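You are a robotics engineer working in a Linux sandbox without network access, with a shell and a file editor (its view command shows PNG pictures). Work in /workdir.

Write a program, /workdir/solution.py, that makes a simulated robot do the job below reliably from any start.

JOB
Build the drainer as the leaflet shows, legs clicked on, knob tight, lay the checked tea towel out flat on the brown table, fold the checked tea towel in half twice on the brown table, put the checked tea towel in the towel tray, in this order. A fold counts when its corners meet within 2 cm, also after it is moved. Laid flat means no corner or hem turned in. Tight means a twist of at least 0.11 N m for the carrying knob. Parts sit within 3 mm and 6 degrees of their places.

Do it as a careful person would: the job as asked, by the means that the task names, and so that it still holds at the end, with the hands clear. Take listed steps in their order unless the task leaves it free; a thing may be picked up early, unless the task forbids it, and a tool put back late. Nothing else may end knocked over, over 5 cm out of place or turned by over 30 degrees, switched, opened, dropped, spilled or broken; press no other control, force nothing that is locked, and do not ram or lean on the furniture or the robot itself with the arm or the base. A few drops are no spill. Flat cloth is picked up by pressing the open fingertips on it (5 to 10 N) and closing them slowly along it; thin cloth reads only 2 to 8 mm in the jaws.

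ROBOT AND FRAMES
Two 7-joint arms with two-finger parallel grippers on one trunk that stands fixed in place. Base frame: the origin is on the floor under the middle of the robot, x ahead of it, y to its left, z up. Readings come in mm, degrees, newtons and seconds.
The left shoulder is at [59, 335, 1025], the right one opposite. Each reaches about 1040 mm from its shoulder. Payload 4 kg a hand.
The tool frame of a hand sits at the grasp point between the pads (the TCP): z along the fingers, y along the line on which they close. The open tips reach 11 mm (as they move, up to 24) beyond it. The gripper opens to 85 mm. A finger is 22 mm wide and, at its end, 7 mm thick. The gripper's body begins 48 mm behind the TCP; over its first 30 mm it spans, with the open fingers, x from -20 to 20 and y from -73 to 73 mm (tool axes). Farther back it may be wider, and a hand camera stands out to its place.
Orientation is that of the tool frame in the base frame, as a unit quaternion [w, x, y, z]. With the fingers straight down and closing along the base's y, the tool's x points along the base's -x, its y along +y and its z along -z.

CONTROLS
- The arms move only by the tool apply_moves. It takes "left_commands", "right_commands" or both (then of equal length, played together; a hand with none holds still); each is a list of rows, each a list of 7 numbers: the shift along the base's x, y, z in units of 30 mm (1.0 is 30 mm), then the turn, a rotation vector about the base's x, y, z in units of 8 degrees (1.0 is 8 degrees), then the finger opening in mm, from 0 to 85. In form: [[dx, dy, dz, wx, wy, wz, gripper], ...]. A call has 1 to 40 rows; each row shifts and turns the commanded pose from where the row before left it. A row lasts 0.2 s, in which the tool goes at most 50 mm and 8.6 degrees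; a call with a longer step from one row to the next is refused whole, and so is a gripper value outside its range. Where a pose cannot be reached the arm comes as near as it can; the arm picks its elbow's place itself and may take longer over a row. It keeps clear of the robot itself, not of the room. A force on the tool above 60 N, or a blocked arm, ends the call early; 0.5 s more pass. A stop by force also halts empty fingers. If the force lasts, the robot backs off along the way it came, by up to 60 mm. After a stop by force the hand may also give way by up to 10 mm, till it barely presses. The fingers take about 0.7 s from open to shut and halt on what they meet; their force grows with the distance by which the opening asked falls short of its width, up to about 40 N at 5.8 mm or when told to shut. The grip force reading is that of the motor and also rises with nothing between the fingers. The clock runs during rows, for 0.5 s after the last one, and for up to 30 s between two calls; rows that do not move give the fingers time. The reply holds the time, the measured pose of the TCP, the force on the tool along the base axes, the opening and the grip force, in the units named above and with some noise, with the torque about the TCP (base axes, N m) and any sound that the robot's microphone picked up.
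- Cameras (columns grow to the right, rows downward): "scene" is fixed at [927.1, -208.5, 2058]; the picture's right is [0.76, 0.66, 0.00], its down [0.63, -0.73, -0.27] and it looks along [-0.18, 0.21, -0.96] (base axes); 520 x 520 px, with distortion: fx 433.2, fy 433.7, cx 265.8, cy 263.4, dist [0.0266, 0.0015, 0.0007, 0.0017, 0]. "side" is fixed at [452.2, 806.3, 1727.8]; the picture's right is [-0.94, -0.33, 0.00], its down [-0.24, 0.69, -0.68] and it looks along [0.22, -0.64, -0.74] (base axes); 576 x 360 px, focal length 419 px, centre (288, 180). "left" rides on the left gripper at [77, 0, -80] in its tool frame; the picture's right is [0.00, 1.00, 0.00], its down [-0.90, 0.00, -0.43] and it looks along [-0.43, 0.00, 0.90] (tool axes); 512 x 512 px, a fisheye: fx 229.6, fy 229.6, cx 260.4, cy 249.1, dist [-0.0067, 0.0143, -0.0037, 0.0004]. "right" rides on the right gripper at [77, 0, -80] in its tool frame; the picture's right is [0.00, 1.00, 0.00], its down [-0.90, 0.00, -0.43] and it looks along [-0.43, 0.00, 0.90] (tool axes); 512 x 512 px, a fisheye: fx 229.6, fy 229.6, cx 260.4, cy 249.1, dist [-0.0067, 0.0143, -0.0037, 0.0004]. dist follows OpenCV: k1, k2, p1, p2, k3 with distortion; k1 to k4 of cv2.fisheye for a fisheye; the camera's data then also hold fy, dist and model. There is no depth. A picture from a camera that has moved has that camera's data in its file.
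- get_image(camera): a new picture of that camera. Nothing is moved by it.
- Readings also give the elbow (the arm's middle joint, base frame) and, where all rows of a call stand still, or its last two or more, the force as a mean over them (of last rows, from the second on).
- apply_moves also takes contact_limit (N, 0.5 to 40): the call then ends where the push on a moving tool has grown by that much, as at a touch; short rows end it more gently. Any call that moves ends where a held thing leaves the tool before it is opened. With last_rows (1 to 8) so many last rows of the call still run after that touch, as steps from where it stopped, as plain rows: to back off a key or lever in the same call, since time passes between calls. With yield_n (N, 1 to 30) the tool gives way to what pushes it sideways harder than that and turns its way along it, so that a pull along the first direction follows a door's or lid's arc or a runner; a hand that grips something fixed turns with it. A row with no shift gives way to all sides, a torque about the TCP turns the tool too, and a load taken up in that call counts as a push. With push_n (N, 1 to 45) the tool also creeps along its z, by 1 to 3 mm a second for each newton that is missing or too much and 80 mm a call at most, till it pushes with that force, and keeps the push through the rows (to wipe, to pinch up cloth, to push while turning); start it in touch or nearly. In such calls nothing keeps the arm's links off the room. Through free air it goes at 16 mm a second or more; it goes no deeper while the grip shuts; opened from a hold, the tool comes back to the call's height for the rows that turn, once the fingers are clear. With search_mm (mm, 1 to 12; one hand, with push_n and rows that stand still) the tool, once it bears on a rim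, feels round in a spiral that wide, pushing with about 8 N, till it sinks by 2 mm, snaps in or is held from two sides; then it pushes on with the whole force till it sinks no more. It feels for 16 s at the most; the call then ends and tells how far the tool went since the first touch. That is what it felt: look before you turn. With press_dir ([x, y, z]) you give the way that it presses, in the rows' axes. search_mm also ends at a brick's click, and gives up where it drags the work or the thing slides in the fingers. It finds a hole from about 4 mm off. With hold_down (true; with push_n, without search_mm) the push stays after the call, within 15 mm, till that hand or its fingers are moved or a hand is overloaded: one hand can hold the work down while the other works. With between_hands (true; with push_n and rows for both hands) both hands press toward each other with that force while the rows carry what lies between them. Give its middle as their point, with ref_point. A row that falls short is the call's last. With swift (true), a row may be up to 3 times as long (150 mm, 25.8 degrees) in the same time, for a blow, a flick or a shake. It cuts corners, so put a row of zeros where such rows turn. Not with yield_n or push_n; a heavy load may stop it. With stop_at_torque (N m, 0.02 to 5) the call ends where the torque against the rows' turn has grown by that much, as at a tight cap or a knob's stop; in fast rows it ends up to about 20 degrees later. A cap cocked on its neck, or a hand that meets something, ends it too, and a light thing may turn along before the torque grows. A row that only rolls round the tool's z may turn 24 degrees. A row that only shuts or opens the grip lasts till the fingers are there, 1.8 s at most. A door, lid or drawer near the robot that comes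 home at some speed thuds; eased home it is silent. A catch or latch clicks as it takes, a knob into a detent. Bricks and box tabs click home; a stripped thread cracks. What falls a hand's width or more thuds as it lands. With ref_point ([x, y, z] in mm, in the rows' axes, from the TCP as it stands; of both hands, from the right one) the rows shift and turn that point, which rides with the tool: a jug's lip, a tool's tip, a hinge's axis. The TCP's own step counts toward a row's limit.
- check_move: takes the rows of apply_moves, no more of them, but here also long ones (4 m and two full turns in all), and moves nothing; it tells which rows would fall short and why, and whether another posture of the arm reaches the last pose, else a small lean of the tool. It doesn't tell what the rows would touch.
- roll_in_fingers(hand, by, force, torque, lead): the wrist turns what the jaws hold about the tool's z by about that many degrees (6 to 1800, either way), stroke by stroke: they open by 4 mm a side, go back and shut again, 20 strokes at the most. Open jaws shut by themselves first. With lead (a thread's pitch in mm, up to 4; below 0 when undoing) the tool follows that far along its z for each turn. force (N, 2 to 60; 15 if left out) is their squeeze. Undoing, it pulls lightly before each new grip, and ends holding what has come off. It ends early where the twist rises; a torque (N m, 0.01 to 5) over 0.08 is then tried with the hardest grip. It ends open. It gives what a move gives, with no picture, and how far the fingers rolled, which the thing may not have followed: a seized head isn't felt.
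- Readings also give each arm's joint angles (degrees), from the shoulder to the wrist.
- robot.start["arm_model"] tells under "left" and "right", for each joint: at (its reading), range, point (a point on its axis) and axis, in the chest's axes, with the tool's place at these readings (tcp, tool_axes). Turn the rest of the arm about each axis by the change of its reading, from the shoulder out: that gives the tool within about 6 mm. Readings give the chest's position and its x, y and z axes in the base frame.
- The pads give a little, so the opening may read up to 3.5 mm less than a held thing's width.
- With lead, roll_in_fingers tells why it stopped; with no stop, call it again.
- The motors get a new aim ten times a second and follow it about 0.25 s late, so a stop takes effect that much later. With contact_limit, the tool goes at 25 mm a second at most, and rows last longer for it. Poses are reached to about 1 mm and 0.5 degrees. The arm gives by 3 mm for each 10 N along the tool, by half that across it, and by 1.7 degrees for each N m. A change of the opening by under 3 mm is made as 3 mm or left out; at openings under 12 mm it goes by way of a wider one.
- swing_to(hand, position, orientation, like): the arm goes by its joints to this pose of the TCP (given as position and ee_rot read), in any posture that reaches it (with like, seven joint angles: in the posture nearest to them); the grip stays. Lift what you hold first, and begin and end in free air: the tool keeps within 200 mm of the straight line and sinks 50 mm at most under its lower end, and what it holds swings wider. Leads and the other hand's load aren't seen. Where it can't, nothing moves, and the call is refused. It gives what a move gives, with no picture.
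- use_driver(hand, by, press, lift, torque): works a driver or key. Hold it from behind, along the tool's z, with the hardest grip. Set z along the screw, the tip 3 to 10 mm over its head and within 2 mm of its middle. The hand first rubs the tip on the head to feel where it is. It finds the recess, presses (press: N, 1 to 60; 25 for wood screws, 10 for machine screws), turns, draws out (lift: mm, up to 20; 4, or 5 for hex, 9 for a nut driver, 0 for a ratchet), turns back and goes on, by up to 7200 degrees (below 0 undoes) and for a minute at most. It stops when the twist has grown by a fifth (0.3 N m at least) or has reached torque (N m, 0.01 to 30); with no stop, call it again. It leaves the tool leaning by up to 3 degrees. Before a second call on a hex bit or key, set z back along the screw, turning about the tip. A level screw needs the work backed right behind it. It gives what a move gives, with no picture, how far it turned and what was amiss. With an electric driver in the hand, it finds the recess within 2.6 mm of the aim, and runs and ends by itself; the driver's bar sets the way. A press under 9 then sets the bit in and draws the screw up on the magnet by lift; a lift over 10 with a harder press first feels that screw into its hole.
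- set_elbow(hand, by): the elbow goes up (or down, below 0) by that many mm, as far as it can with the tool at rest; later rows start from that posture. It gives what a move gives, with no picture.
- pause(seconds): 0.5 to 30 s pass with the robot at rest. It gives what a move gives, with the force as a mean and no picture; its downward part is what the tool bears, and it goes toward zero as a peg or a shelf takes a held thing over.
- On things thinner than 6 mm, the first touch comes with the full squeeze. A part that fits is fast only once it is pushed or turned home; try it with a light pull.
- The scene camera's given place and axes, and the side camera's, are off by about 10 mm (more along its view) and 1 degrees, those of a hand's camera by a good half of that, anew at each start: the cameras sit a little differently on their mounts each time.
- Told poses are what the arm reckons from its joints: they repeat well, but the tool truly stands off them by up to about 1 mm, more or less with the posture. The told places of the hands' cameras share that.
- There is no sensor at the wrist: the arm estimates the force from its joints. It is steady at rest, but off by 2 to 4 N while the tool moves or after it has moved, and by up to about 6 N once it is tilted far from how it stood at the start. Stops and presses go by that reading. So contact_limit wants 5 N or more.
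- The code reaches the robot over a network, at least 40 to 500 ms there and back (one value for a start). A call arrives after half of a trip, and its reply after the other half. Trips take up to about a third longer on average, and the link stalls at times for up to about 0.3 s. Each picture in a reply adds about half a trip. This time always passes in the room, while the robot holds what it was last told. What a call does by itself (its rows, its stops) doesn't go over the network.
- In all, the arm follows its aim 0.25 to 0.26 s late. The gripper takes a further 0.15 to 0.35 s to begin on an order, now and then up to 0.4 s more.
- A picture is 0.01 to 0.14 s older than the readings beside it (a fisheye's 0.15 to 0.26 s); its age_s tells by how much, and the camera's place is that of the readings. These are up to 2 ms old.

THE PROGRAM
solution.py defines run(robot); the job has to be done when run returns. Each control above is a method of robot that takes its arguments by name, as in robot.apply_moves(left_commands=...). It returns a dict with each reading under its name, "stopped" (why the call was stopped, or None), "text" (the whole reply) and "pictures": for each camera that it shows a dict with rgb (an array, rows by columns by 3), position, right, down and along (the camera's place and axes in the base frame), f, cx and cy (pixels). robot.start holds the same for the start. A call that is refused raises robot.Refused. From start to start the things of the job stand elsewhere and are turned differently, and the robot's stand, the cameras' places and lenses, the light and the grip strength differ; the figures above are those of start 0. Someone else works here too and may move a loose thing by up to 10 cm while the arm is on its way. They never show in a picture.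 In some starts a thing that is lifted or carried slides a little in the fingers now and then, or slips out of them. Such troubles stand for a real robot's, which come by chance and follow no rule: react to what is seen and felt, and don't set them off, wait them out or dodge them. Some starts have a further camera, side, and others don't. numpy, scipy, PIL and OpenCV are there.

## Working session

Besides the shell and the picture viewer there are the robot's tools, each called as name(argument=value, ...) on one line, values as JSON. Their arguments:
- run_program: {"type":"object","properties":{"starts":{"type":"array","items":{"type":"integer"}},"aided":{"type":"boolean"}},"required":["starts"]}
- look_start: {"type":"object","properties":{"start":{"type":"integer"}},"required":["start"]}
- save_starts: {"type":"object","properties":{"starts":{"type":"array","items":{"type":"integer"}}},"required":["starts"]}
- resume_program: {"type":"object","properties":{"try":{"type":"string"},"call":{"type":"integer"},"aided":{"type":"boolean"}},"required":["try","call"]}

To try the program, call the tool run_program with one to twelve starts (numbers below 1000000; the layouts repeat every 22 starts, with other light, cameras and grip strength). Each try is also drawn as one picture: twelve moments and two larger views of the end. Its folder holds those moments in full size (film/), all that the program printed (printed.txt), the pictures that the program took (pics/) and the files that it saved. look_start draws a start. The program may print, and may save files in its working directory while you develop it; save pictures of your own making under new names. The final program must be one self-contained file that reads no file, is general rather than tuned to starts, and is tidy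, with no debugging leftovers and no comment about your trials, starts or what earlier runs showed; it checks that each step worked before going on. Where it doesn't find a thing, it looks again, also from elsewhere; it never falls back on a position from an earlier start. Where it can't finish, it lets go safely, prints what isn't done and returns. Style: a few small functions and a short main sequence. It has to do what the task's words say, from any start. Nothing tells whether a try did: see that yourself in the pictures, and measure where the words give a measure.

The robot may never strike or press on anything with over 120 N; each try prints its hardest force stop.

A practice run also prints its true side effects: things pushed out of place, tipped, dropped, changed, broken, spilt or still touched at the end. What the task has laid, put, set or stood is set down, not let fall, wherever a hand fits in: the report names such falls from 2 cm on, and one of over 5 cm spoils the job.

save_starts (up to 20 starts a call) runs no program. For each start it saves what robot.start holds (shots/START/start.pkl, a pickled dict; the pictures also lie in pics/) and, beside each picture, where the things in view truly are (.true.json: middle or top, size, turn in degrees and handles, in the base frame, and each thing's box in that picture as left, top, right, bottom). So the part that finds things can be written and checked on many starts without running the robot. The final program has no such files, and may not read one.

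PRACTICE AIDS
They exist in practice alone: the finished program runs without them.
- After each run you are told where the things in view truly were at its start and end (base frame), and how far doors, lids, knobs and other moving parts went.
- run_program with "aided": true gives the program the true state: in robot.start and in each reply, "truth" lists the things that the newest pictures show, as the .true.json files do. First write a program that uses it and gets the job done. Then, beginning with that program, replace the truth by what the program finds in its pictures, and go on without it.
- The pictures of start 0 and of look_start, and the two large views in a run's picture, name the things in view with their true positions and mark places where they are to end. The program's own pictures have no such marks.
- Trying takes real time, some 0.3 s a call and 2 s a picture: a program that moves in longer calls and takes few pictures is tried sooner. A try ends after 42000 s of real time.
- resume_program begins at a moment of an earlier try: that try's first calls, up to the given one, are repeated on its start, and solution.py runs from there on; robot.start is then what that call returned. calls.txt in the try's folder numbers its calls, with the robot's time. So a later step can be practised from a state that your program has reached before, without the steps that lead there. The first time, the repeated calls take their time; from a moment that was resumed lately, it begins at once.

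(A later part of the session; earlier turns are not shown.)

```bash
cd /workdir && for f in src/c_*.py src/d_*.py src/z_main.py; do echo "#### $f"; cat $f; done
```

```text
#### src/c_camera.py


# ---------------------------------------------------------------- cameras

def project(pic, points):
    """Pixels (column, row) of points in the base frame, in a hand's fisheye picture."""
    local = (np.asarray(points, float) - pic["position"]) @ np.array([pic["right"], pic["down"], pic["along"]]).T
    radius = np.linalg.norm(local[..., :2], axis=-1, keepdims=True) + 1e-9
    angle = np.arctan2(radius, local[..., 2:])
    scale = angle * np.polyval([*pic["dist"][::-1], 1], angle ** 2) / radius
    return local[..., :2] * scale * [pic["f"], pic["fy"]] + [pic["cx"], pic["cy"]]


def remounted(pic, mount):
    """The picture with its camera shifted and turned in its own axes."""
    axes = np.array([pic["right"], pic["down"], pic["along"]])
    right, down, along = Rotation.from_rotvec(mount[3:], degrees=True).as_matrix().T @ axes
    return dict(pic, position=pic["position"] + mount[:3] @ axes, right=right, down=down, along=along)


def read(image, pixels):
    return ndimage.map_coordinates(image, [pixels[..., 1], pixels[..., 0]], order=1, cval=np.nan)


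def sample(pic, image, points):
    return read(image, project(pic, points))


def grid(low, high, z, grain):
    x, y = np.meshgrid(np.arange(low[0], high[0], grain), np.arange(low[1], high[1], grain), indexing="ij")
    return np.stack([x, y, np.full(x.shape, float(z))], -1)


def disc(radius):
    return cv2.getStructuringElement(cv2.MORPH_ELLIPSE, (2 * int(radius) + 1,) * 2)


def tints(pic):
    """Images that are about 1 on things of a colour and 0 on the table's wood; nan where the gripper may be."""
    rgb = cv2.GaussianBlur(pic["rgb"].astype(np.float32), (0, 0), 0.5) + 4
    warm, yellow = np.moveaxis(np.log(rgb[..., :2] / rgb[..., 1:]), -1, 0)
    wood = (abs(warm - 0.35) < 0.17) & (abs(yellow - 0.27) < 0.15) & (rgb[..., 0] > 60)
    r, g, b = np.moveaxis(rgb / np.median(rgb[wood], axis=0), -1, 0)
    green = np.clip(np.log(g / r) * 2 - 0.9, 0, 1) * (b < 1.35 * g)
    no_cup = 1 - cv2.dilate(cv2.morphologyEx(green, cv2.MORPH_CLOSE, disc(4)), disc(1))
    images = {"green": green, "light": (b - 1) / 1.5, "blue": np.minimum(1, np.log(b / g) / 0.7), "wood": 1 + np.log(r / b) / 0.6,
              "yellow": np.clip(np.log(g / b) / 0.35, 0, 1) * np.clip(2 * g - 1, 0, 1),
              "pale": np.clip(np.log(b / r) / 0.35, 0, 1) * np.clip(2 * b - 2, 0, 1) * (1 - green),
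              "dark": np.clip(np.minimum(0.6 - 0.92 * r + 0.32 * b + 0.9 * np.log(b / r), 2.2 - b), 0, 1) * no_cup,
              "red": np.log(r / g) - np.maximum(0, np.log(g / b)), "white": (g - 1) / 1.3 * (r > 1.1)}
    rows, columns = np.indices(r.shape) - np.reshape([pic["cy"], pic["cx"]], (2, 1, 1))
    hidden = (np.hypot(rows, columns) > 1.08 * pic["f"]) | (rows > 0.16 * pic["f"])
    return {name: np.where(hidden, np.nan, image) for name, image in images.items()}
#### src/d_sight.py


# ---------------------------------------------------------------- outlines
# A thing's place is laid out like a hand's pose. An outline takes the eye's
# position in the thing's frame and gives short directed pieces of its edge.

def stance(place):
    return (leaning(place[4:6]) * Rotation.from_euler("z", place[3], degrees=True)).as_matrix()


def placed(place, points):
    return place[:3] + np.asarray(points, float) @ stance(place).T


def pieces(line):
    return np.stack([line[:-1], line[1:]], 1)


def rectangle(size):
    """The top edges of a slab, but for those whose side face is in view."""
    def outline(eye):
        found = []
        for k in range(4):
            out, half, length = unit(90 * k), size[k % 2] / 2, size[1 - k % 2] / 2 - 6
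            if eye[:2] @ out < half - 3:
                line = out * half + np.outer(np.linspace(-length, length, 21), unit(90 * k + 90))
                found.append(pieces(np.c_[line, np.zeros(21)]))
        return np.concatenate(found)
    return outline


def round_thing(bottom, top, bottom_radius, top_radius):
    def outline(eye):
        away = bearing(-eye)
        overhang = (top_radius - bottom_radius) * (eye[2] - top) / (top - bottom)
        graze = np.degrees(np.arccos(-min(1, (top_radius + overhang) / (np.linalg.norm(eye[:2]) + 1e-9))))
        far = np.c_[top_radius * unit(away + np.linspace(-graze, graze, 15)).T, np.full(15, top)]
        near = np.c_[bottom_radius * unit(away + np.linspace(graze, 360 - graze, 6)).T, np.full(6, bottom)]
        sides = [np.linspace(far[-1], near[0], 7), near, np.linspace(near[-1], far[0], 7)]
        return np.concatenate([pieces(line) for line in [far, *sides[:3 * int(graze < 140)]]])
    return outline


def across(pic, edge):
    """The middle and the outward direction, in the picture, of each piece of an edge."""
    ends = project(pic, edge)
    along = ends[..., 1, :] - ends[..., 0, :]
    return ends.mean(-2), along[..., ::-1] * [-1, 1] / (np.linalg.norm(along, axis=-1, keepdims=True) + 1e-9)


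def find_edge(pic, image, edge, reach):
    """Where `image` falls most steeply within `reach` pixels of each piece; no direction where it doesn't."""
    middle, outward = across(pic, edge)
    steps = np.arange(-reach - 3, reach + 3.1, 0.25)
    profile = read(image, middle[:, None] + steps[:, None] * outward[:, None])
    fall = -ndimage.gaussian_filter1d(np.nan_to_num(profile), 3.2, axis=1, order=1)[:, 12:-12]
    seen = np.isfinite(profile).all(1) & (fall.max(1) > 0.012)
    return middle + steps[12 + fall.argmax(1), None] * outward, outward * seen[:, None]


def sighting(pic, thing, place, reach):
    """The pieces of a thing's outline, where the picture has them and which way they face."""
    edge = thing.outline((pic["position"] - place[:3]) @ stance(place))
    return edge, *find_edge(pic, pic[thing.tint], placed(place, edge), reach)


def misses(pic, place, edge, target, outward, bloom):
    return ((project(pic, placed(place, edge)).mean(1) - target) * outward).sum(1) + bloom * outward.any(1)


def fit(pic, thing, place, free, reaches):
    """Adjust the `free` numbers of a place to a picture; also gives the share of the outline that agrees."""
    place, change = np.array(place, float), np.eye(6)[free]
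    for reach in reaches:
        seen = sighting(pic, thing, place, reach)
        result = optimize.least_squares(
            lambda x: np.r_[misses(pic, place + x[1:] @ change, *seen, x[0]), 1.5 * x[0], 0.03 * x[1:]],
            np.zeros(len(free) + 1), loss="cauchy", f_scale=max(0.7, reach / 4))
        place += result.x[1:] @ change
    agreed = seen[2].any(1) & (np.abs(result.fun[:len(seen[0])]) < 1.2)
    return place, agreed.sum() / max(1, len(agreed))


def fit_mount(pics, thing, place):
    """How a camera sits on its hand, from several pictures of one thing; also its place and the share that agrees."""
    x, change = np.zeros(10), np.eye(6)[[0, 1, 3]]
    for reach in (20, 14, 9, 5, 3, 2):
        seen = [sighting(remounted(pic, x[:6]), thing, place + x[6:9] @ change, reach) for pic in pics]

        def all_misses(x):
            found = [misses(remounted(p, x[:6]), place + x[6:9] @ change, *s, x[9]) for p, s in zip(pics, seen)]
            return np.concatenate([*found, x[:6] * [0.04, 0.04, 0.04, 0.4, 0.4, 0.4], x[9:]])

        result = optimize.least_squares(all_misses, x, loss="soft_l1", f_scale=reach / 6)
        x = result.x
    agreed = np.concatenate([s[2].any(1) for s in seen]) & (np.abs(result.fun[:-7]) < 1.2)
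    return x[:6], place + x[6:9] @ change, agreed.mean()


# ---------------------------------------------------------------- things

Part = namedtuple("Part", "name tint outline radius height width grip contrast profile")
Slab = namedtuple("Slab", "name tint outline size top mask solid")
LEG = Part("leg", "dark", round_thing(0, 56, 8, 8), 8, 66, 16, 36, 0.3, ((55, 56), (8, 4)))
KNOB = Part("knob", "dark", round_thing(50, 66, 14, 14), 14, 66, 28, 47, 0.42, ((10, 11, 49, 50), (10.5, 6.5, 6.5, 14)))
RING = Part("ring", "yellow", round_thing(0, 9, 17, 17), 17, 9, 34, 1, 0.45, None)
CUP = Part("cup", "green", round_thing(0, 98, 23.3, 26), 26, 98, 52, 78, 0.45, ((0, 98), (26, 26)))
BOSS = Part("plate", "light", None, 11, 31, 22, None, None, None)
BASE = Slab("base", "light", rectangle((164, 164)), (164, 164), TABLE + 16, "pale", 0.6)
PLATE = Slab("plate", "light", rectangle((160, 160)), (160, 160), TABLE + 6, "pale", -0.6)
SEATED_PLATE = PLATE._replace(top=TABLE + 78, solid=0)
TRAY = Slab("tray", "blue", rectangle((310, 240)), (310, 240), TABLE + 30, "blue", 0)
PEGS = [(68, 68, 16), (68, -68, 16), (-68, 68, 16), (-68, -68, 16)]   # in the drainer's plan, and above the table
HOLES = [(34, 34, 8), (34, -34, 8), (-34, 34, 8), (-34, -34, 8)]


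def contrast(pic, part, spot):
    middle, outward = across(pic, spot + part.outline(pic["position"] - spot))
    gap = 1.6 + part.radius / 16
    steps = np.clip(read(pic[part.tint], middle + np.array([-gap, gap])[:, None, None] * outward), 0, 1)
    return np.nansum(steps[0] - steps[1]) / max(np.isfinite(steps).all(0).sum(), 0.8 * len(middle))


def circle(radius, z):
    return np.c_[radius * unit(np.arange(0, 360, 60)).T, np.full(6, z)]


def paint(image, pic, part, spot, value):
    """Paint over a part that stands on a spot."""
    body = spot + np.r_[circle(1.2 * part.radius, part.height), circle(part.radius, 0)]
    cv2.fillConvexPoly(image, cv2.convexHull(np.int32(np.round(project(pic, body)))), value)


def standing(pic, z):
    """The parts that a picture shows standing at height z, each with its place."""
    found, claimed = [], np.zeros(pic["dark"].shape, np.uint8)
    for part in (CUP, KNOB, LEG, RING):
        spots = grid((505, -300), (885, 575), z, 1.5 + part.radius / 8).reshape(-1, 3)
        spots = spots[np.linalg.norm(spots[:, :2] - pic["position"][:2], axis=1) < 270]
        rim = circle(0.8 * part.radius, 0.9 * part.height)
        near = ndimage.maximum_filter(np.nan_to_num(pic[part.tint]), 4)
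        spots = spots[np.sum(sample(pic, near, spots[:, None] + rim) > 0.45, axis=1) > 4]
        for score, *spot in sorted(((contrast(pic, part, spot), *spot) for spot in spots), reverse=True):
            if score > part.contrast and not sample(pic, claimed, spot + rim.mean(0)[None])[0]:
                found.append((part, fit(pic, part, [*spot, 0, 0, 0], [0, 1], (3, 2))[0]))
                paint(claimed, pic, part, spot, 1)
    return found


def scan(pic, tint, around, reach, grain, yaws, kernel):
    """The score and the place of the best match, level with and near a point, of a kernel made from offsets along and across."""
    offsets = grid((-60, -60), (61, 61), 0, 1)[..., :2] * grain
    points = grid(around[:2] - reach - 60 * grain, around[:2] + reach + 60 * grain, around[2], grain)
    near = (np.linalg.norm(points - around, axis=-1) < reach) & (points[..., 0] < 880)
    image = np.float32(np.nan_to_num(np.clip(sample(pic, pic[tint], points), 0, 1) - 0.5))
    matches = []
    for yaw in yaws:
        weights = np.float32(kernel(offsets @ unit(yaw), offsets @ unit(yaw + 90)))
        scores = cv2.filter2D(image, -1, weights) * near
        matches.append((scores.max(), *points.reshape(-1, 3)[scores.argmax()], yaw, 0, 0))
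    score, *place = max(matches)
    return score, np.array(place)


def averaging(mask):
    return mask / mask.sum()


def lying(pic, slab):
    """The rough place of a rectangular thing in a picture, or None."""
    def kernel(x, y):
        beyond = np.maximum(abs(x) - slab.size[0] / 2, abs(y) - slab.size[1] / 2)
        holes, band = np.hypot(abs(x) - 34, abs(y) - 34) < 20, beyond / max(slab.size) * 164
        return averaging(abs(band + 9) < 5) - averaging(abs(band - 9) < 5) + slab.solid * averaging(holes)

    yaws = np.arange(-45, 45, 2) if slab.size[0] == slab.size[1] else np.arange(-90, 90, 3)
    score, place = scan(pic, slab.mask, np.r_[pic["position"][:2], slab.top], 260, max(slab.size) / 70, yaws, kernel)
    return place if score - abs(slab.solid) / 2 > 0.58 else None


def on_side(part, middle, ground, top):
    """The place of a part that lies with its top towards the bearing `top`."""
    return np.r_[middle[:2] - part.height / 2 * unit(top), ground + part.radius, top, -90 * unit(top)]


def axis_of(part, place):
    return placed(place, np.linspace((0, 0, 0), (0, 0, part.height), 9))


def side_match(pic, part, z, around, reach, yaws, band, ends):
    """How well, and where, a part's side view matches within a band along its edge, its ends counting `ends` times."""
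    def kernel(x, y):
        beyond = np.maximum(abs(x) - part.height / 2, abs(y) - np.interp(x + part.height / 2, *part.profile))
        weight = np.where(abs(x) > part.height / 2 - 15, ends, 1)
        return averaging(weight * (abs(beyond + band + 0.5) < band)) - averaging(weight * (abs(beyond - band - 1) < band))

    return scan(pic, part.tint, np.r_[around[:2], z + part.radius], reach, (part.height / 2 + 4 * band) / 45, yaws, kernel)


def mouth_ahead(pic, place):
    """Whether a lying cup's mouth is where its place says: the plain band beyond the slots is wider there."""
    crest = np.c_[CUP.radius * unit(np.linspace(140, 220, 54)).T, np.zeros(54)]
    points = placed(place, crest + np.outer(np.arange(-10, 108.1, 0.5), [0, 0, 1])[:, None])
    shade = np.log(sample(pic, pic["rgb"][..., 1] + 4.0, points))
    slots = np.abs(shade - ndimage.uniform_filter1d(shade, 12, axis=1)).mean(1)
    plain = (slots < 0.4 * np.median(np.nan_to_num(slots))) & (sample(pic, pic["green"], points).mean(1) > 0.5)
    return plain[-70:].sum() > plain[:70].sum()


def fallen(pic, part, z, reach):
    """The place of a part that lies on its side at height z, or None; its ends tell which part it is and which way round."""
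    score, rough = side_match(pic, part, z, pic["position"], reach, np.arange(0, 360, 5), 3, 1)
    if score < 0.38:
        return None
    yaws = rough[3] + np.r_[-10:11:2, 170:191:2]
    matches = [(*side_match(pic, kind, z, rough, 14, yaws, 1.5, 3), kind) for kind in (LEG, KNOB, CUP) if kind.tint == part.tint]
    _, place, kind = max(matches, key=lambda match: match[0])
    if kind is CUP:
        place[3] += 180 * (not mouth_ahead(pic, on_side(CUP, place, z, place[3])))
    return on_side(part, place, z, place[3]) if kind is part else None


def plate_match(pic, places, gap):
    """For each of many places, the share of the plate's edge and holes across which the picture darkens."""
    edge = [(80 * unit(side) + along * unit(side + 90), unit(side)) for side in range(0, 360, 90) for along in range(-70, 71, 20)]
    edge += [(hole[:2] + 27 * unit(side), -unit(side)) for hole in HOLES for side in range(0, 360, 40)]
    points, outward = np.moveaxis(edge, 1, 0)
    leans = Rotation.from_rotvec(np.c_[places[:, 5], -places[:, 4], 0 * places[:, 0]], degrees=True)
    axes = (leans * Rotation.from_euler("z", places[:, 3:4], degrees=True)).as_matrix()[..., :2].transpose(0, 2, 1)
    image = np.log(np.maximum(1.5 * pic["light"] + 1, 1.3))
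    inner, outer = (sample(pic, image, places[:, None, :3] + (points + way * outward) @ axes) for way in (-gap, gap))
    return np.nan_to_num(np.clip((inner - outer) / 0.4, -0.5, 1) * (inner > 0.7)).mean(1)


def tilted_plate(pics, low, high):
    """The plate's place within these bounds, at any tilt, by breeding the best of many guesses; None if it does not show."""
    rng = np.random.default_rng()
    places = rng.uniform(low, high, (50000, 6))
    for gap in np.geomspace(7, 1.5, 14):
        scores = np.mean([plate_match(pic, places, gap) for pic in pics], axis=0)
        best = places[np.argsort(-scores)[:int(12 * gap ** 2)]]
        places = rng.choice(best, 5000) + rng.normal(size=(5000, 6)) * gap ** 1.5 * [0.25, 0.25, 0.35, 0.2, 0.35, 0.35]
    return np.median(best, axis=0) if scores.max() > 0.42 else None
#### src/z_main.py


# ---------------------------------------------------------------- the job

def clear_hands(arms):
    """Set down what a hand still holds, open both and take them out of the way."""
    arms.carried = None
    for hand in HANDS:
        if arms.opening[hand] == 0 and arms.width(hand) > 0.25:
            pose = arms.aim[hand]
            arms.move({hand: np.r_[max(pose[0], 560), pose[1], TABLE + 10, pose[3:]]}, contact_limit=7)
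            arms.fingers([hand], [min(85, arms.width(hand) + 16)])
        arms.move({hand: overhead(arms, hand)})
        park(arms, hand)


def run(robot):
    arms = Arms(robot)
    to_do = ["build the drainer", "lay the towel flat, fold it twice and put it in the tray"]
    try:
        for hand in HANDS:
            arms.swing(hand, park_pose(hand), WRIST_DOWN)
        drainer = build_drainer(arms)
        to_do.pop(0)
        finish_towel(arms, drainer)
        to_do.pop(0)
    except (Unfinished, robot.Refused) as trouble:
        print(f"Stopped, as {trouble}. Not done: {'; '.join(to_do)}.")
    clear_hands(arms)
```

```bash
cd /workdir && sed -n 1,300p src/e_parts.py
```

```text
# ---------------------------------------------------------------- looking

def look(arms, hand, xy, z=OVER_KNOB, heading=None):
    """A picture from straight above a spot, taken with the fingertips at height z."""
    heading = bearing(xy - SHOULDER[hand][:2]) if heading is None else heading
    pose = pose_of(hand, xy - 77 * unit(heading), z, heading)
    if not arms.move({hand: pose}):
        arms.move({hand: raised(arms.aim[hand], OVER_KNOB + 60)})
        arms.swing(hand, in_reach(hand, raised(pose, OVER_KNOB + 60)), WRIST_DOWN)
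        arms.move({hand: pose})
    return arms.picture(hand)


def locate(arms, hand, slab, last=None, z=OVER_KNOB, heading=-30.0):
    """The place of a slab, seen from above it, rough until the camera is calibrated; the search begins where it was `last`."""
    views = [(np.array([x, y * SIDE[hand]], float), z + 70)
             for x, y in ((640, 330), (780, 330), (640, 130), (780, 130), (680, 480), (560, 300), (680, -60))]
    if last is not None:
        views = [(last[:2], z), (last[:2], z + 90), *views]
    for xy, height in views:
        pic = look(arms, hand, xy, height, heading)
        place = lying(pic, slab)
        if place is not None and np.linalg.norm(place[:2] - pic["position"][:2]) > 40:
            pic = look(arms, hand, place[:2], z, heading)
            place = lying(pic, slab)
        if place is not None and np.linalg.norm(place[:2] - pic["position"][:2]) < 70:
            if not arms.mount[hand].any():
                return place
            place, share = fit(pic, slab, place, [0, 1, 3], (12, 8, 4, 2))
            if share > 0.4:
                return place if last is None else np.r_[place[:3], last[3] + wrap(place[3] - last[3], 90), 0, 0]
    raise Unfinished(f"the {slab.name} is not to be found")


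def calibrate(arms, hand, slab):
    """Find a slab, and from four sides of it how the hand's camera is mounted."""
    for _ in range(3):
        place = locate(arms, hand, slab, heading=-135.0 * SIDE[hand])
        pics = [look(arms, hand, place[:2] + ahead * unit(heading * SIDE[hand]), TABLE + z, heading * SIDE[hand])
                for heading, ahead, z in ((-135, -55, 130), (-45, 55, 240), (135, -55, 240), (45, -55, 130))]
        mount, place, share = fit_mount(pics, slab, place)
        if share > 0.5:
            arms.mount[hand] += mount
            return place
    raise Unfinished(f"the {hand} camera's views of the {slab.name} disagree")


def beside(drainer, place, margin):
    return np.abs((place[..., :3] - drainer[:3]) @ stance(drainer))[..., :2].max(-1) > 82 + margin


class Drainer:
    """The drainer as far as it is built. A seat is a point of its plan with a height above the table."""

    def __init__(self, place):
        self.slab, self.place, self.floor, self.mounted = BASE, place, TABLE + 8, []

    def spot(self, seat):
        return np.r_[placed(self.place, seat)[:2], TABLE + seat[2]]

    def find(self, arms, z=OVER_KNOB + 20):
        self.place = locate(arms, "left", self.slab, self.place, z, self.place[3] - 30)

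    def ground(self, point):
        return TABLE if beside(self.place, point, 0) else self.floor

    def body(self):
        """The rim, the pegs and the floor as upright cylinders."""
        rim = [(78 * unit(side) + along * unit(side + 90), 4, self.slab.top) for side in range(0, 360, 90) for along in range(-78, 78, 8)]
        floor = [((x, y), 30, self.floor) for x in (-50, 0, 50) for y in (-50, 0, 50)]
        pegs = [(peg[:2], 7, TABLE + 28) for peg in PEGS]
        return [(*self.spot((*xy, 0))[:2], radius, top) for xy, radius, top in rim + floor + pegs]

    def look_past(self, arms, xy, z=OVER_KNOB + 20):
        """A picture from above a spot, with the mounted parts painted out."""
        pic = look(arms, "left", np.array(xy[:2], float), z)
        for part, seat in self.mounted:
            paint(pic[part.tint], pic, part, self.spot(seat), np.nan)
        return pic


def loose_parts(pic, drainer):
    return [(kind, place) for kind, place in standing(pic, TABLE) if beside(drainer.place, place, 2 + kind.radius / 2)]


def obstacles_round(part, place, seen, drainer):
    """The drainer and the parts seen, but for the one at `place`, as rows of x, y, radius and top."""
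    others = [(kind, p) for kind, p in seen if np.linalg.norm((axis_of(part, place) - p[:3])[:, :2], axis=1).min() > part.radius + 6]
    others += [(kind, drainer.spot(seat)) for kind, seat in drainer.mounted]
    return np.array([(*p[:2], kind.radius, p[2] + kind.height) for kind, p in others] + drainer.body())


def find_part(arms, part, drainer):
    """The place of a part that stands on the table, and the obstacles round it."""
    seen = []
    for view in ((620, 170), (620, -40), (730, 70), (550, 70), (620, -200), (780, 260), (640, 480), (780, 450)):
        found = loose_parts(drainer.look_past(arms, view), drainer)
        seen += found
        for rough in sorted((p for kind, p in found if kind is part), key=lambda p: -p[1]):
            close = loose_parts(drainer.look_past(arms, rough, OVER_KNOB), drainer)
            seen += close
            for place in (p for kind, p in close if kind is part and np.linalg.norm(p - rough) < 15):
                return place, obstacles_round(part, place, seen, drainer)
    raise Lost


def strays(pic, part, drainer, reach):
    """The places, near the camera, where a part seems to lie on its side or to stand on the drainer."""
    for z in (drainer.floor, TABLE) if part.profile else ():
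        place = fallen(pic, part, z, reach)
        if place is not None and drainer.ground(axis_of(part, place).mean(0)) == z:
            yield place
    for kind, place in standing(pic, drainer.floor):
        if kind is part and drainer.ground(place) > TABLE and np.linalg.norm(place[:2] - pic["position"][:2]) < reach:
            yield place


def find_stray(arms, part, drainer):
    """The place of a stray part and the obstacles round it, or None."""
    views = [(x, y) for k, y in enumerate(range(460, -200, -150)) for x in (570, 720)[::(-1) ** k]]
    for view in [drainer.place, *views]:
        for rough in strays(drainer.look_past(arms, view, OVER_KNOB + 50), part, drainer, 120):
            pic = drainer.look_past(arms, axis_of(part, rough).mean(0), OVER_KNOB + (rough[2] - TABLE) / 2)
            for place in strays(pic, part, drainer, 40):
                seen = loose_parts(pic, drainer) + loose_parts(drainer.look_past(arms, (620, 110)), drainer)
                return place, obstacles_round(part, place, seen, drainer)
    return None


# ---------------------------------------------------------------- choosing grasps

def opening_for(part):
    return part.width + 16


def carrying(pose, place, goal):
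    """The pose that brings a thing, held at `place` in `pose`, to `goal`."""
    turn = Rotation.from_matrix(stance(goal) @ stance(place).T)
    return posed(goal[:3] + turn.apply(pose[:3] - place[:3]), turn * turn_of(pose), 170)


def room(points, obstacles):
    """The least distance of points from upright cylinders."""
    apart = np.linalg.norm(points[:, None, :2] - obstacles[:, :2], axis=2) - obstacles[:, 2]
    return np.maximum(apart, points[:, None, 2] - obstacles[:, 3]).min(initial=100)


def hand_points(pose, opening):
    sections = [(0, 11, 8), (20, 11, 11), (38, 12, 14), (50, 18, 30), (62, 18, 46), (75, 20, 60), (100, 20, 60)]
    points = [(x, share * min(73, opening / 2 + out), -back) for back, thick, out in sections
              for x in (-thick, 0, thick) for share in (-1, -0.7, 0.7, 1)]
    points += [(x, y, -back) for x, back in ((-42, 104), (45, 102), (70, 92), (97, 100)) for y in (-20, 0, 20)]
    return pose[:3] + turn_of(pose).apply(np.concatenate([points, *(circle(48, -back) for back in range(135, 350, 35))]))


def comfortable(pose):
    """Whether the left arm reaches a pose clear of the partition, with its wrist neither straight nor wound up."""
    outward, reach = bearing(pose[:2] - SHOULDER["left"][:2]), reach_needed("left", pose)
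    ahead, aside = pose[4:] @ unit(outward), pose[4:] @ unit(outward + 90)
    bent = -20 < ahead < max(reach / 7 - 50, abs(aside))
    return 340 < reach < REACH and bent and -150 <= pose[3] - 180 - outward <= 145 and wrist_of(pose)[1] < max(380, pose[1] + 10)


def best_grasp(grasps, obstacles, ground):
    """Of the grasps (the part as it is held, a pose and a liking), the best liked that keeps clear of the obstacles."""
    def merit(grasp):
        part, pose, liking = grasp
        clear = room(hand_points(pose, opening_for(part)), obstacles[obstacles[:, 3] > ground])
        return min(12, clear) + 2 * min(0, clear - 3) + liking

    grasps = [grasp for grasp in grasps if comfortable(grasp[1])]
    if not grasps:
        raise Unfinished("a part is out of reach")
    return max(grasps, key=merit)[:2]


def standing_grasps(part, place, yaw=170):
    """The grasps of a standing part; upright ones with this yaw are liked best."""
    outward = bearing(place[:2] - SHOULDER["left"][:2])
    for heading in outward + np.arange(-145, 141, 10):
        for lean in (0, 8, -8, 15, -15, 22, 30, 40):
            slope = np.tan(np.radians(lean))
            ahead = slope * min(part.height - part.grip, 20) / 2 * unit(heading)
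            pose = np.r_[place[:2] + ahead, place[2] + max(part.grip, 1 + 11 * abs(slope)), heading + 180, lean * unit(heading)]
            if reach_needed("left", shifted(pose, z=110)) < REACH:
                yield part, pose, -4 * (lean != 0) - 0.1 * abs(lean) - 0.01 * abs(pose[3] - yaw)


def camera_height(pose):
    return pose[2] + turn_of(pose).apply([97, 0, -100])[2]


def can_stand(pose, place):
    """Whether the hand can lean far enough to stand up a part that it takes in this pose."""
    upright = carrying(pose, place, np.zeros(6))
    return np.hypot(*upright[4:]) < 80 and camera_height(upright) > 28


def slanted(part, place, lean, yaw, side=0):
    """The grasp of a lying part that turns into this lean and yaw when the part stands."""
    pose = carrying(np.r_[0, 0, part.grip + 8, yaw + side, lean * unit(side)], np.zeros(6), place)
    along = turn_of(pose).apply([0, 0, 1])
    spare = part.radius - 1.5 - 11 * abs(unit(lean)[0]) - (part.radius + 15) * abs(unit(side)[1])
    return shifted(pose, *along * min(12, spare / -along[2]))


def lying_grasps(part, place):
    """The grasps of a part on its side: across it, best slanting towards its foot, or by its two ends."""
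    for lean, yaw, side in product((45, 52, 60, 75, 90, 105, 120), (0, 180), (0, 10, -10, 22, -22)):
        pose = slanted(part, place, lean, yaw, side)
        if camera_height(pose) > place[2] + 15:
            yield part, pose, 7 * can_stand(pose, place) - abs(lean - 58) / 15 - abs(side) / 2 - np.random.rand()
    for turn, lean, aside in product((90, -90), (0, 12, -12, 25, -25), (0, 6, -6)) if part.height < 70 else ():
        heading, rising = wrap(place[3] + turn), unit(lean)[1]
        tip = axis_of(part, place).mean(0) + np.r_[(aside + part.radius * rising) * unit(heading), 11 * abs(rising) - part.radius - 5]
        yield part._replace(width=part.height), np.r_[tip, heading + 180, lean * unit(heading)], -3 - abs(aside) / 4 - np.random.rand()


def free_spot(part, pose, place, obstacles):
    """The pose that puts a part, taken at `place` in `pose`, on the table: upright, or else lying ready for a slanted grasp."""
    if can_stand(pose, place):
        goals = [(np.r_[0, 0, TABLE, yaw, 0, 0], []) for yaw in range(0, 360, 20)]
    else:
        sides = [on_side(part, np.zeros(2), TABLE, top) for top in range(0, 360, 20)]
        goals = [(goal, [slanted(part, goal, *hold)]) for goal in sides for hold in ((45, 0), (60, 180))]
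    spots = [spot for spot in grid((560, -40), (710, 250), 0, 14).reshape(-1, 3)
             if np.linalg.norm(spot[:2] - SHOULDER["left"][:2]) < 650]
    options = []
    for goal, later in goals:
        poses = [carrying(pose, place, goal), *later]
        hand, axis = np.concatenate([hand_points(p, opening_for(part)) for p in poses]), axis_of(part, goal)
        for spot in spots:
            clear = min(30, room(hand + spot, obstacles), room(axis + spot, obstacles) - part.radius)
            merit = clear - max(0, 630 - spot[0]) / 8 - abs(poses[0][3] - pose[3]) / 40
            options.append((merit, [shifted(p, *spot) for p in poses]))
    return next(poses[0] for _, poses in sorted(options, key=lambda option: -option[0]) if all(map(comfortable, poses)))


# ---------------------------------------------------------------- handling parts

def hover(arms, pose, z, opening=None):
    return arms.move({"left": in_reach("left", raised(pose, z))}, opening)


def rise(arms, z):
    pose = shifted(arms.aim["left"], z=15)
    arms.move({"left": [pose, in_reach("left", raised(pose, z))]})


def lower(arms, goal, early):
    """Go over a pose and down to it, feeling for a touch from `early` mm above; gives the height that is left."""
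    over = [in_reach("left", raised(goal, z)) for z in (arms.aim["left"][2], min(arms.aim["left"][2], goal[2] + 100))]
    arms.move({"left": [*over, shifted(goal, z=early)]})
    arms.move({"left": shifted(goal, z=-10)}, step=4, contact_limit=7)
    return arms.aim["left"][2] - goal[2]


def release(arms, opening, z=OVER_KNOB):
    arms.carried = None
    arms.fingers(["left"], [opening])
    rise(arms, z)


def clasp(arms, part, give=3.5):
    """Shut the fingers; True if they meet the part's width."""
    arms.fingers(["left"], [0])
    return abs(arms.width("left") - part.width + 0.5) <= give


def grasp(arms, part, give=3.5):
    """Take the part between the fingers and lift it above the others; if it is not there, open them and rise."""
    if not clasp(arms, part, give):
        release(arms, opening_for(part))
        return False
    arms.carried = arms.width("left")
    rise(arms, arms.aim["left"][2] + 110)
    return True


def set_aside(arms, part, pose, place, obstacles):
    for _ in range(3):
        goal = free_spot(part, pose, place, obstacles)
        z = arms.aim["left"][2]
        hover(arms, np.r_[goal[:3], (goal[3] + arms.aim["left"][3]) / 2, 0, 0], z)
        if lower(arms, goal, 30) < 18:
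            return release(arms, opening_for(part))
        rise(arms, z)
        obstacles = np.r_[obstacles, [[*goal[:2], 30, OVER_CUPS]]]
    raise Unfinished(f"there is no room to set a {part.name} down")


def pick_up(arms, part, drainer, yaw):
    """End with a part in the upright left hand; gives the grasp, the part's former place and the obstacles round it."""
    place = np.zeros(6)
    for _ in range(6):
        before, (place, obstacles) = place, find_part(arms, part, drainer)
        pose = best_grasp(standing_grasps(part, place, yaw), obstacles, TABLE)[1]
        arms.move({"left": [raised(pose, OVER_CUPS + 20), raised(pose, TABLE + part.height + 30)]}, opening_for(part))
```

```bash
cd /workdir && sed -n 300,580p src/e_parts.py
```

```text
        arms.move({"left": [raised(pose, OVER_CUPS + 20), raised(pose, TABLE + part.height + 30)]}, opening_for(part))
        pic = arms.picture("left")
        now = fit(pic, part, place, [0, 1], (4, 2))[0]
        still_there = np.linalg.norm(now - place) < 5 and contrast(pic, part, now[:3]) > 0.4 * part.contrast
        if not ((still_there or np.linalg.norm(before - place) < 2) and arms.move({"left": pose}, step=15)):
            rise(arms, OVER_KNOB)
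        elif not grasp(arms, part):
            raise Lost
        elif pose[4:].any():
            set_aside(arms, part, pose, place, obstacles)
        else:
            return pose, place, obstacles
    raise Lost


def move_stray(arms, part, drainer, place, obstacles):
    """Take a stray part to a free spot; True if it stands there, and does not only lie ready to be stood up."""
    grasps = (lying_grasps if place[4:].any() else standing_grasps)(part, place)
    held, pose = best_grasp(grasps, obstacles, drainer.ground(axis_of(part, place).mean(0)))
    arms.lift_elbow("left")
    hover(arms, np.r_[pose[:4], 0, 0], OVER_KNOB + 30, opening_for(held))
    with suppress(Lost):
        if lower(arms, shifted(pose, z=9), 65) < 4 and grasp(arms, held, 6):
            rise(arms, arms.aim["left"][2] + part.grip * place[4:].any())
            set_aside(arms, held, pose, place, obstacles)
            return can_stand(pose, place)
    release(arms, opening_for(held))
    return False


def recover(arms, part, drainer):
    """Stand a stray part of this kind on the table; False if none is found."""
    for attempt in range(6):
        found = find_stray(arms, part, drainer)
        if found is None:
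            return attempt > 0
        stands = move_stray(arms, part, drainer, *found)
        hover(arms, np.r_[arms.aim["left"][:4], 0, 0], OVER_KNOB + 30)
        if stands:
            break
    return True


# ---------------------------------------------------------------- the drainer

def sink_in(arms, goal, depth, force):
    """Lower the held part into a fit that is `depth` deep, feeling for the way in; True if it got there."""
    def short():
        return arms.aim["left"][2] - goal[2] > max(1.5, depth / 3.5) and not arms.heard("snap")

    lower(arms, goal, depth + 12)
    if short():
        arms.fingers(["left"], [0] * 4, push_n=8, press_dir=DOWN)
    if short():
        arms.fingers(["left"], [0] * 10, push_n=force, search_mm=4, press_dir=DOWN)
    return not short()


def grip_at(part, drainer, seat):
    """The pose that holds a part on its seat, the camera towards the drainer's middle."""
    heading = bearing(-np.array(seat[:2])) if any(seat[:2]) else -45
    return np.r_[drainer.spot(seat) + [0, 0, part.grip], drainer.place[3] + heading + 180, 0, 0]


def safest_way(start, end, obstacles):
    """Three spots on the way between two poses that keep a part in from the table's edge and off the open cups."""
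    cups, shares = obstacles[obstacles[:, 2] == CUP.radius, :2], [0.2, 0.5, 0.8]

    def risk(xs):
        corners = np.c_[[start[0], *xs, end[0]], start[1] + np.r_[0, shares, 1] * (end[1] - start[1])]
        line = np.concatenate([np.linspace(a, b, 12) for a, b in zip(corners, corners[1:])])
        apart = np.linalg.norm(line[:, None] - cups, axis=2).min(1, initial=200)
        danger = 0.1 + np.exp((500 - line[:, 0]) / 40) + np.exp(-(apart / 28) ** 2)
        return danger[1:] @ np.linalg.norm(np.diff(line, axis=0), axis=1)

    xs = min(product(range(570, 691, 20), repeat=3), key=risk)
    return [np.r_[x, (start + share * (end - start))[1:]] for x, share in zip(xs, shares)]


def carry_over(arms, part, drainer, seat, obstacles):
    """Take the held part over its seat, a cup round the knob, and see that the drainer is still there."""
    way = [raised(grip_at(part, drainer, seat), part.grip + OVER_CUPS + 12)]
    if part is CUP:
        turns = np.linspace(-90, wrap(bearing(seat[:2]) + 90) - 90, 5)
        way = [np.r_[drainer.spot((*out * unit(turn), 0))[:2], way[0][2:]] for out, turn in zip((100, 62, 62, 62), turns)] + way
    start = raised(arms.aim["left"], way[0][2])
    arms.move({"left": [in_reach("left", pose) for pose in safest_way(start, way[0], obstacles) + way]})
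    now, share = fit(arms.picture("left"), drainer.slab, drainer.place, [0, 1, 3], (6, 3, 2))
    if share < 0.25 or np.linalg.norm(now - drainer.place) > 2:
        rise(arms, OVER_KNOB + part.grip)
        drainer.find(arms, OVER_KNOB + part.grip)


def take_seated(arms, part, drainer, seat):
    """Whether a part is on its seat already, by sight and by touch; if so the fingers are shut on it."""
    if contrast(arms.picture("left"), part, drainer.spot(seat)) < 0.8 * part.contrast:
        return False
    hover(arms, grip_at(part, drainer, seat), OVER_KNOB + 30, opening_for(part) - 6)
    if lower(arms, shifted(grip_at(part, drainer, seat), z=10), 60) < -5 and clasp(arms, part):
        return True
    raise Lost


def put_on(arms, part, drainer, seat, depth, force=8):
    """Fetch a part and bring it down on its seat, unless it has fallen there; ends holding it."""
    lost, searches = False, 0
    for _ in range(10):
        arms.lift_elbow("left")
        drainer.find(arms)
        try:
            if take_seated(arms, part, drainer, seat):
                return
        except Lost:
            lost = True
            release(arms, opening_for(part) - 6, OVER_KNOB + 30)
        try:
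            searches += lost and not recover(arms, part, drainer)
            taken, lost, searches = pick_up(arms, part, drainer, grip_at(part, drainer, seat)[3]), False, 0
            carry_over(arms, part, drainer, seat, taken[2])
            if sink_in(arms, grip_at(part, drainer, seat), depth, force):
                arms.carried = None
                return
            rise(arms, OVER_KNOB + part.grip)
            set_aside(arms, part, *taken)
        except Lost:
            lost = True
            release(arms, opening_for(part), OVER_KNOB + 30)
        if searches == 2:
            raise Missing(f"a {part.name} is not to be found")
    raise Unfinished(f"a {part.name} cannot be taken up" if lost else f"a {part.name} does not go into its place")


def height_at(arms, spot):
    """How far the top of what stands there is above a spot, by touch."""
    arms.fingers(["left"], [0])
    return lower(arms, np.r_[spot, arms.aim["left"][3], 0, 0], 14)


def click_leg_on(arms, drainer, peg):
    put_on(arms, LEG, drainer, peg, 12, 45)
    if not arms.heard("snap"):
        arms.fingers(["left"], [0] * 10, push_n=45)
    clicked, top = arms.heard("snap"), np.r_[arms.aim["left"][:2], TABLE + peg[2] + LEG.height]
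    release(arms, opening_for(LEG), OVER_CUPS)
    if not clicked:
        height_at(arms, top)
        arms.fingers(["left"], [0] * 12, push_n=45)
        clicked = arms.heard("snap")
        rise(arms, OVER_CUPS)
        if not clicked and abs(height_at(arms, top)) > 1.5:
            raise Unfinished("a leg does not click on")
        rise(arms, OVER_CUPS)
    drainer.mounted.append((LEG, peg))


def boss_grasp(plate, lean, heading=0.0):
    """The grasp of the plate's boss that has this lean and heading when the plate lies level."""
    pose = np.r_[lean / 16 * unit(heading), 0.6 + 11 * unit(lean)[1], heading + 180, lean * unit(heading)]
    return carrying(pose, np.zeros(6), plate * [1, 1, 1, 0, 1, 1])


def lay_plate_back(arms, plate, home):
    """Take the plate, however it is tilted, to `home` on the table; ends with the fingers shut."""
    for heading, lean, turn in product((0, 30, -30, 60, -60, 90, -90, 135, -135), (12, 20, 30, 42), (0, 90, -90, 180)):
        pose = boss_grasp(plate, lean, heading)
        goal = carrying(pose, plate, home + [0, 0, 0, turn, 0, 0])
        if comfortable(pose) and comfortable(goal):
            hover(arms, pose, OVER_KNOB + 30, 44)
            lower(arms, shifted(pose, z=9), 30)
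            if grasp(arms, BOSS):
                arms.move({"left": in_reach("left", raised(goal, arms.aim["left"][2]))})
                lower(arms, goal, 20)
            return


def recover_plate(arms, drainer, home):
    """If the plate rests on or against the legs, lay it back on the table."""
    x, (low, high) = drainer.place[0], sorted([drainer.place[1], home[1]])
    for _ in range(3):
        pics = [look(arms, "left", np.array([x + ahead, (low + high) / 2]), OVER_KNOB + 50, 0.0) for ahead in (40, 150)]
        plate = tilted_plate(pics, [x - 60, low - 90, TABLE + 6, -45, -45, -45], [870, high + 90, TABLE + 90, 45, 45, 45])
        if plate is None or (plate[2] < TABLE + 22 and np.hypot(*plate[4:]) < 3):
            return
        with suppress(Lost):
            lay_plate_back(arms, plate, home)
        release(arms, 38)


def try_plate(arms, plate, seat):
    """Take the plate by its boss and set it on the legs' pins; if it does not go on, put it back."""
    plate = np.r_[plate[:3], seat[3] + wrap(plate[3] - seat[3], 90), 0, 0]
    pose = boss_grasp(plate, 18)
    arms.move({"left": [raised(pose, OVER_CUPS + 20), shifted(pose, z=60)]}, 42)
    now, share = fit(arms.picture("left"), PLATE, plate, [0, 1, 3], (4, 2))
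    if not (share > 0.3 and np.linalg.norm(now - plate) < 4 and arms.move({"left": pose}, step=15) and grasp(arms, BOSS)):
        return False
    over = shifted(seat, z=45)
    arms.move({"left": carrying(pose, plate, over)})
    for twist in (0, 0.6, -0.6):
        held, share = fit(arms.picture("left"), PLATE, over, [0, 1, 2, 3], (12, 6, 3, 2))
        before = arms.aim["left"].copy()
        if share > 0.25 and sink_in(arms, carrying(before, held, seat + [0, 0, 0, twist, 0, 0]), 10, 10):
            return True
        arms.move({"left": [raised(arms.aim["left"], before[2]), before]})
    lower(arms, pose, 12)
    return False


def put_plate_on(arms, drainer, home):
    for _ in range(6):
        drainer.find(arms, OVER_KNOB)
        seat, seated = raised(drainer.place, SEATED_PLATE.top), False
        with suppress(Lost):
            seated = try_plate(arms, locate(arms, "left", PLATE, home, heading=0.0), seat)
        release(arms, 38)
        if seated:
            drainer.slab, drainer.place, drainer.floor = SEATED_PLATE, seat, seat[2]
            return drainer.mounted.append((BOSS, (0, 0, 72)))
        recover_plate(arms, drainer, home)
    raise Unfinished("the plate does not go on the legs")


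def reach_under_plate(arms, drainer, home):
    """Take ring and plate off again, and get out what has fallen through the plate."""
    drainer.mounted = [(part, seat) for part, seat in drainer.mounted if part is not RING]
    recover(arms, RING, drainer)
    recover_plate(arms, drainer, home)
    drainer.slab, drainer.floor, drainer.place[2] = BASE, TABLE + 8, BASE.top
    drainer.mounted = [(part, seat) for part, seat in drainer.mounted if part is LEG]
    for part in (RING, KNOB):
        recover(arms, part, drainer)


def screw_knob_on(arms, drainer):
    put_on(arms, KNOB, drainer, (0, 0, 100), 3)
    top = np.r_[arms.aim["left"][:2], TABLE + 92 + KNOB.height]
    arms.fingers(["left"], [0] * 3, push_n=5)
    for _ in range(6):
        arms.take_afresh(arms.robot.roll_in_fingers(hand="left", by=1440, force=20, torque=0.18, lead=1.25))
        arms.opening["left"] = arms.width("left")
        if "torque" in (arms.reply["stopped"] or ""):
            break
    else:
        raise Unfinished("the knob does not get tight")
    rise(arms, OVER_KNOB + 10)
    if abs(height_at(arms, top)) > 2.5:
        raise Unfinished("the knob is not screwed down")
    rise(arms, OVER_KNOB + 10)
    drainer.mounted.append((KNOB, (0, 0, 92)))


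def lay_in(arms, part, drainer, seat, depth):
    put_on(arms, part, drainer, seat, depth)
    release(arms, opening_for(part) - 6)
    drainer.mounted.append((part, seat))


def fix_plate(arms, drainer):
    """Put plate, ring and knob on; if one of the last two goes missing, begin anew."""
    home = locate(arms, "left", PLATE, heading=0.0)
    for _ in range(2):
        put_plate_on(arms, drainer, home)
        try:
            lay_in(arms, RING, drainer, (0, 0, 78), 14)
            return screw_knob_on(arms, drainer)
        except Missing:
            reach_under_plate(arms, drainer, home)
    raise Unfinished("the ring or the knob is not to be found")


def build_drainer(arms):
    """Legs, plate, ring, knob and cups, in the leaflet's order; gives the drainer's place."""
    drainer = Drainer(calibrate(arms, "left", BASE))
    for peg in PEGS:
        click_leg_on(arms, drainer, peg)
    fix_plate(arms, drainer)
    for hole in HOLES:
        lay_in(arms, CUP, drainer, hole, 70)
    return drainer.place
```

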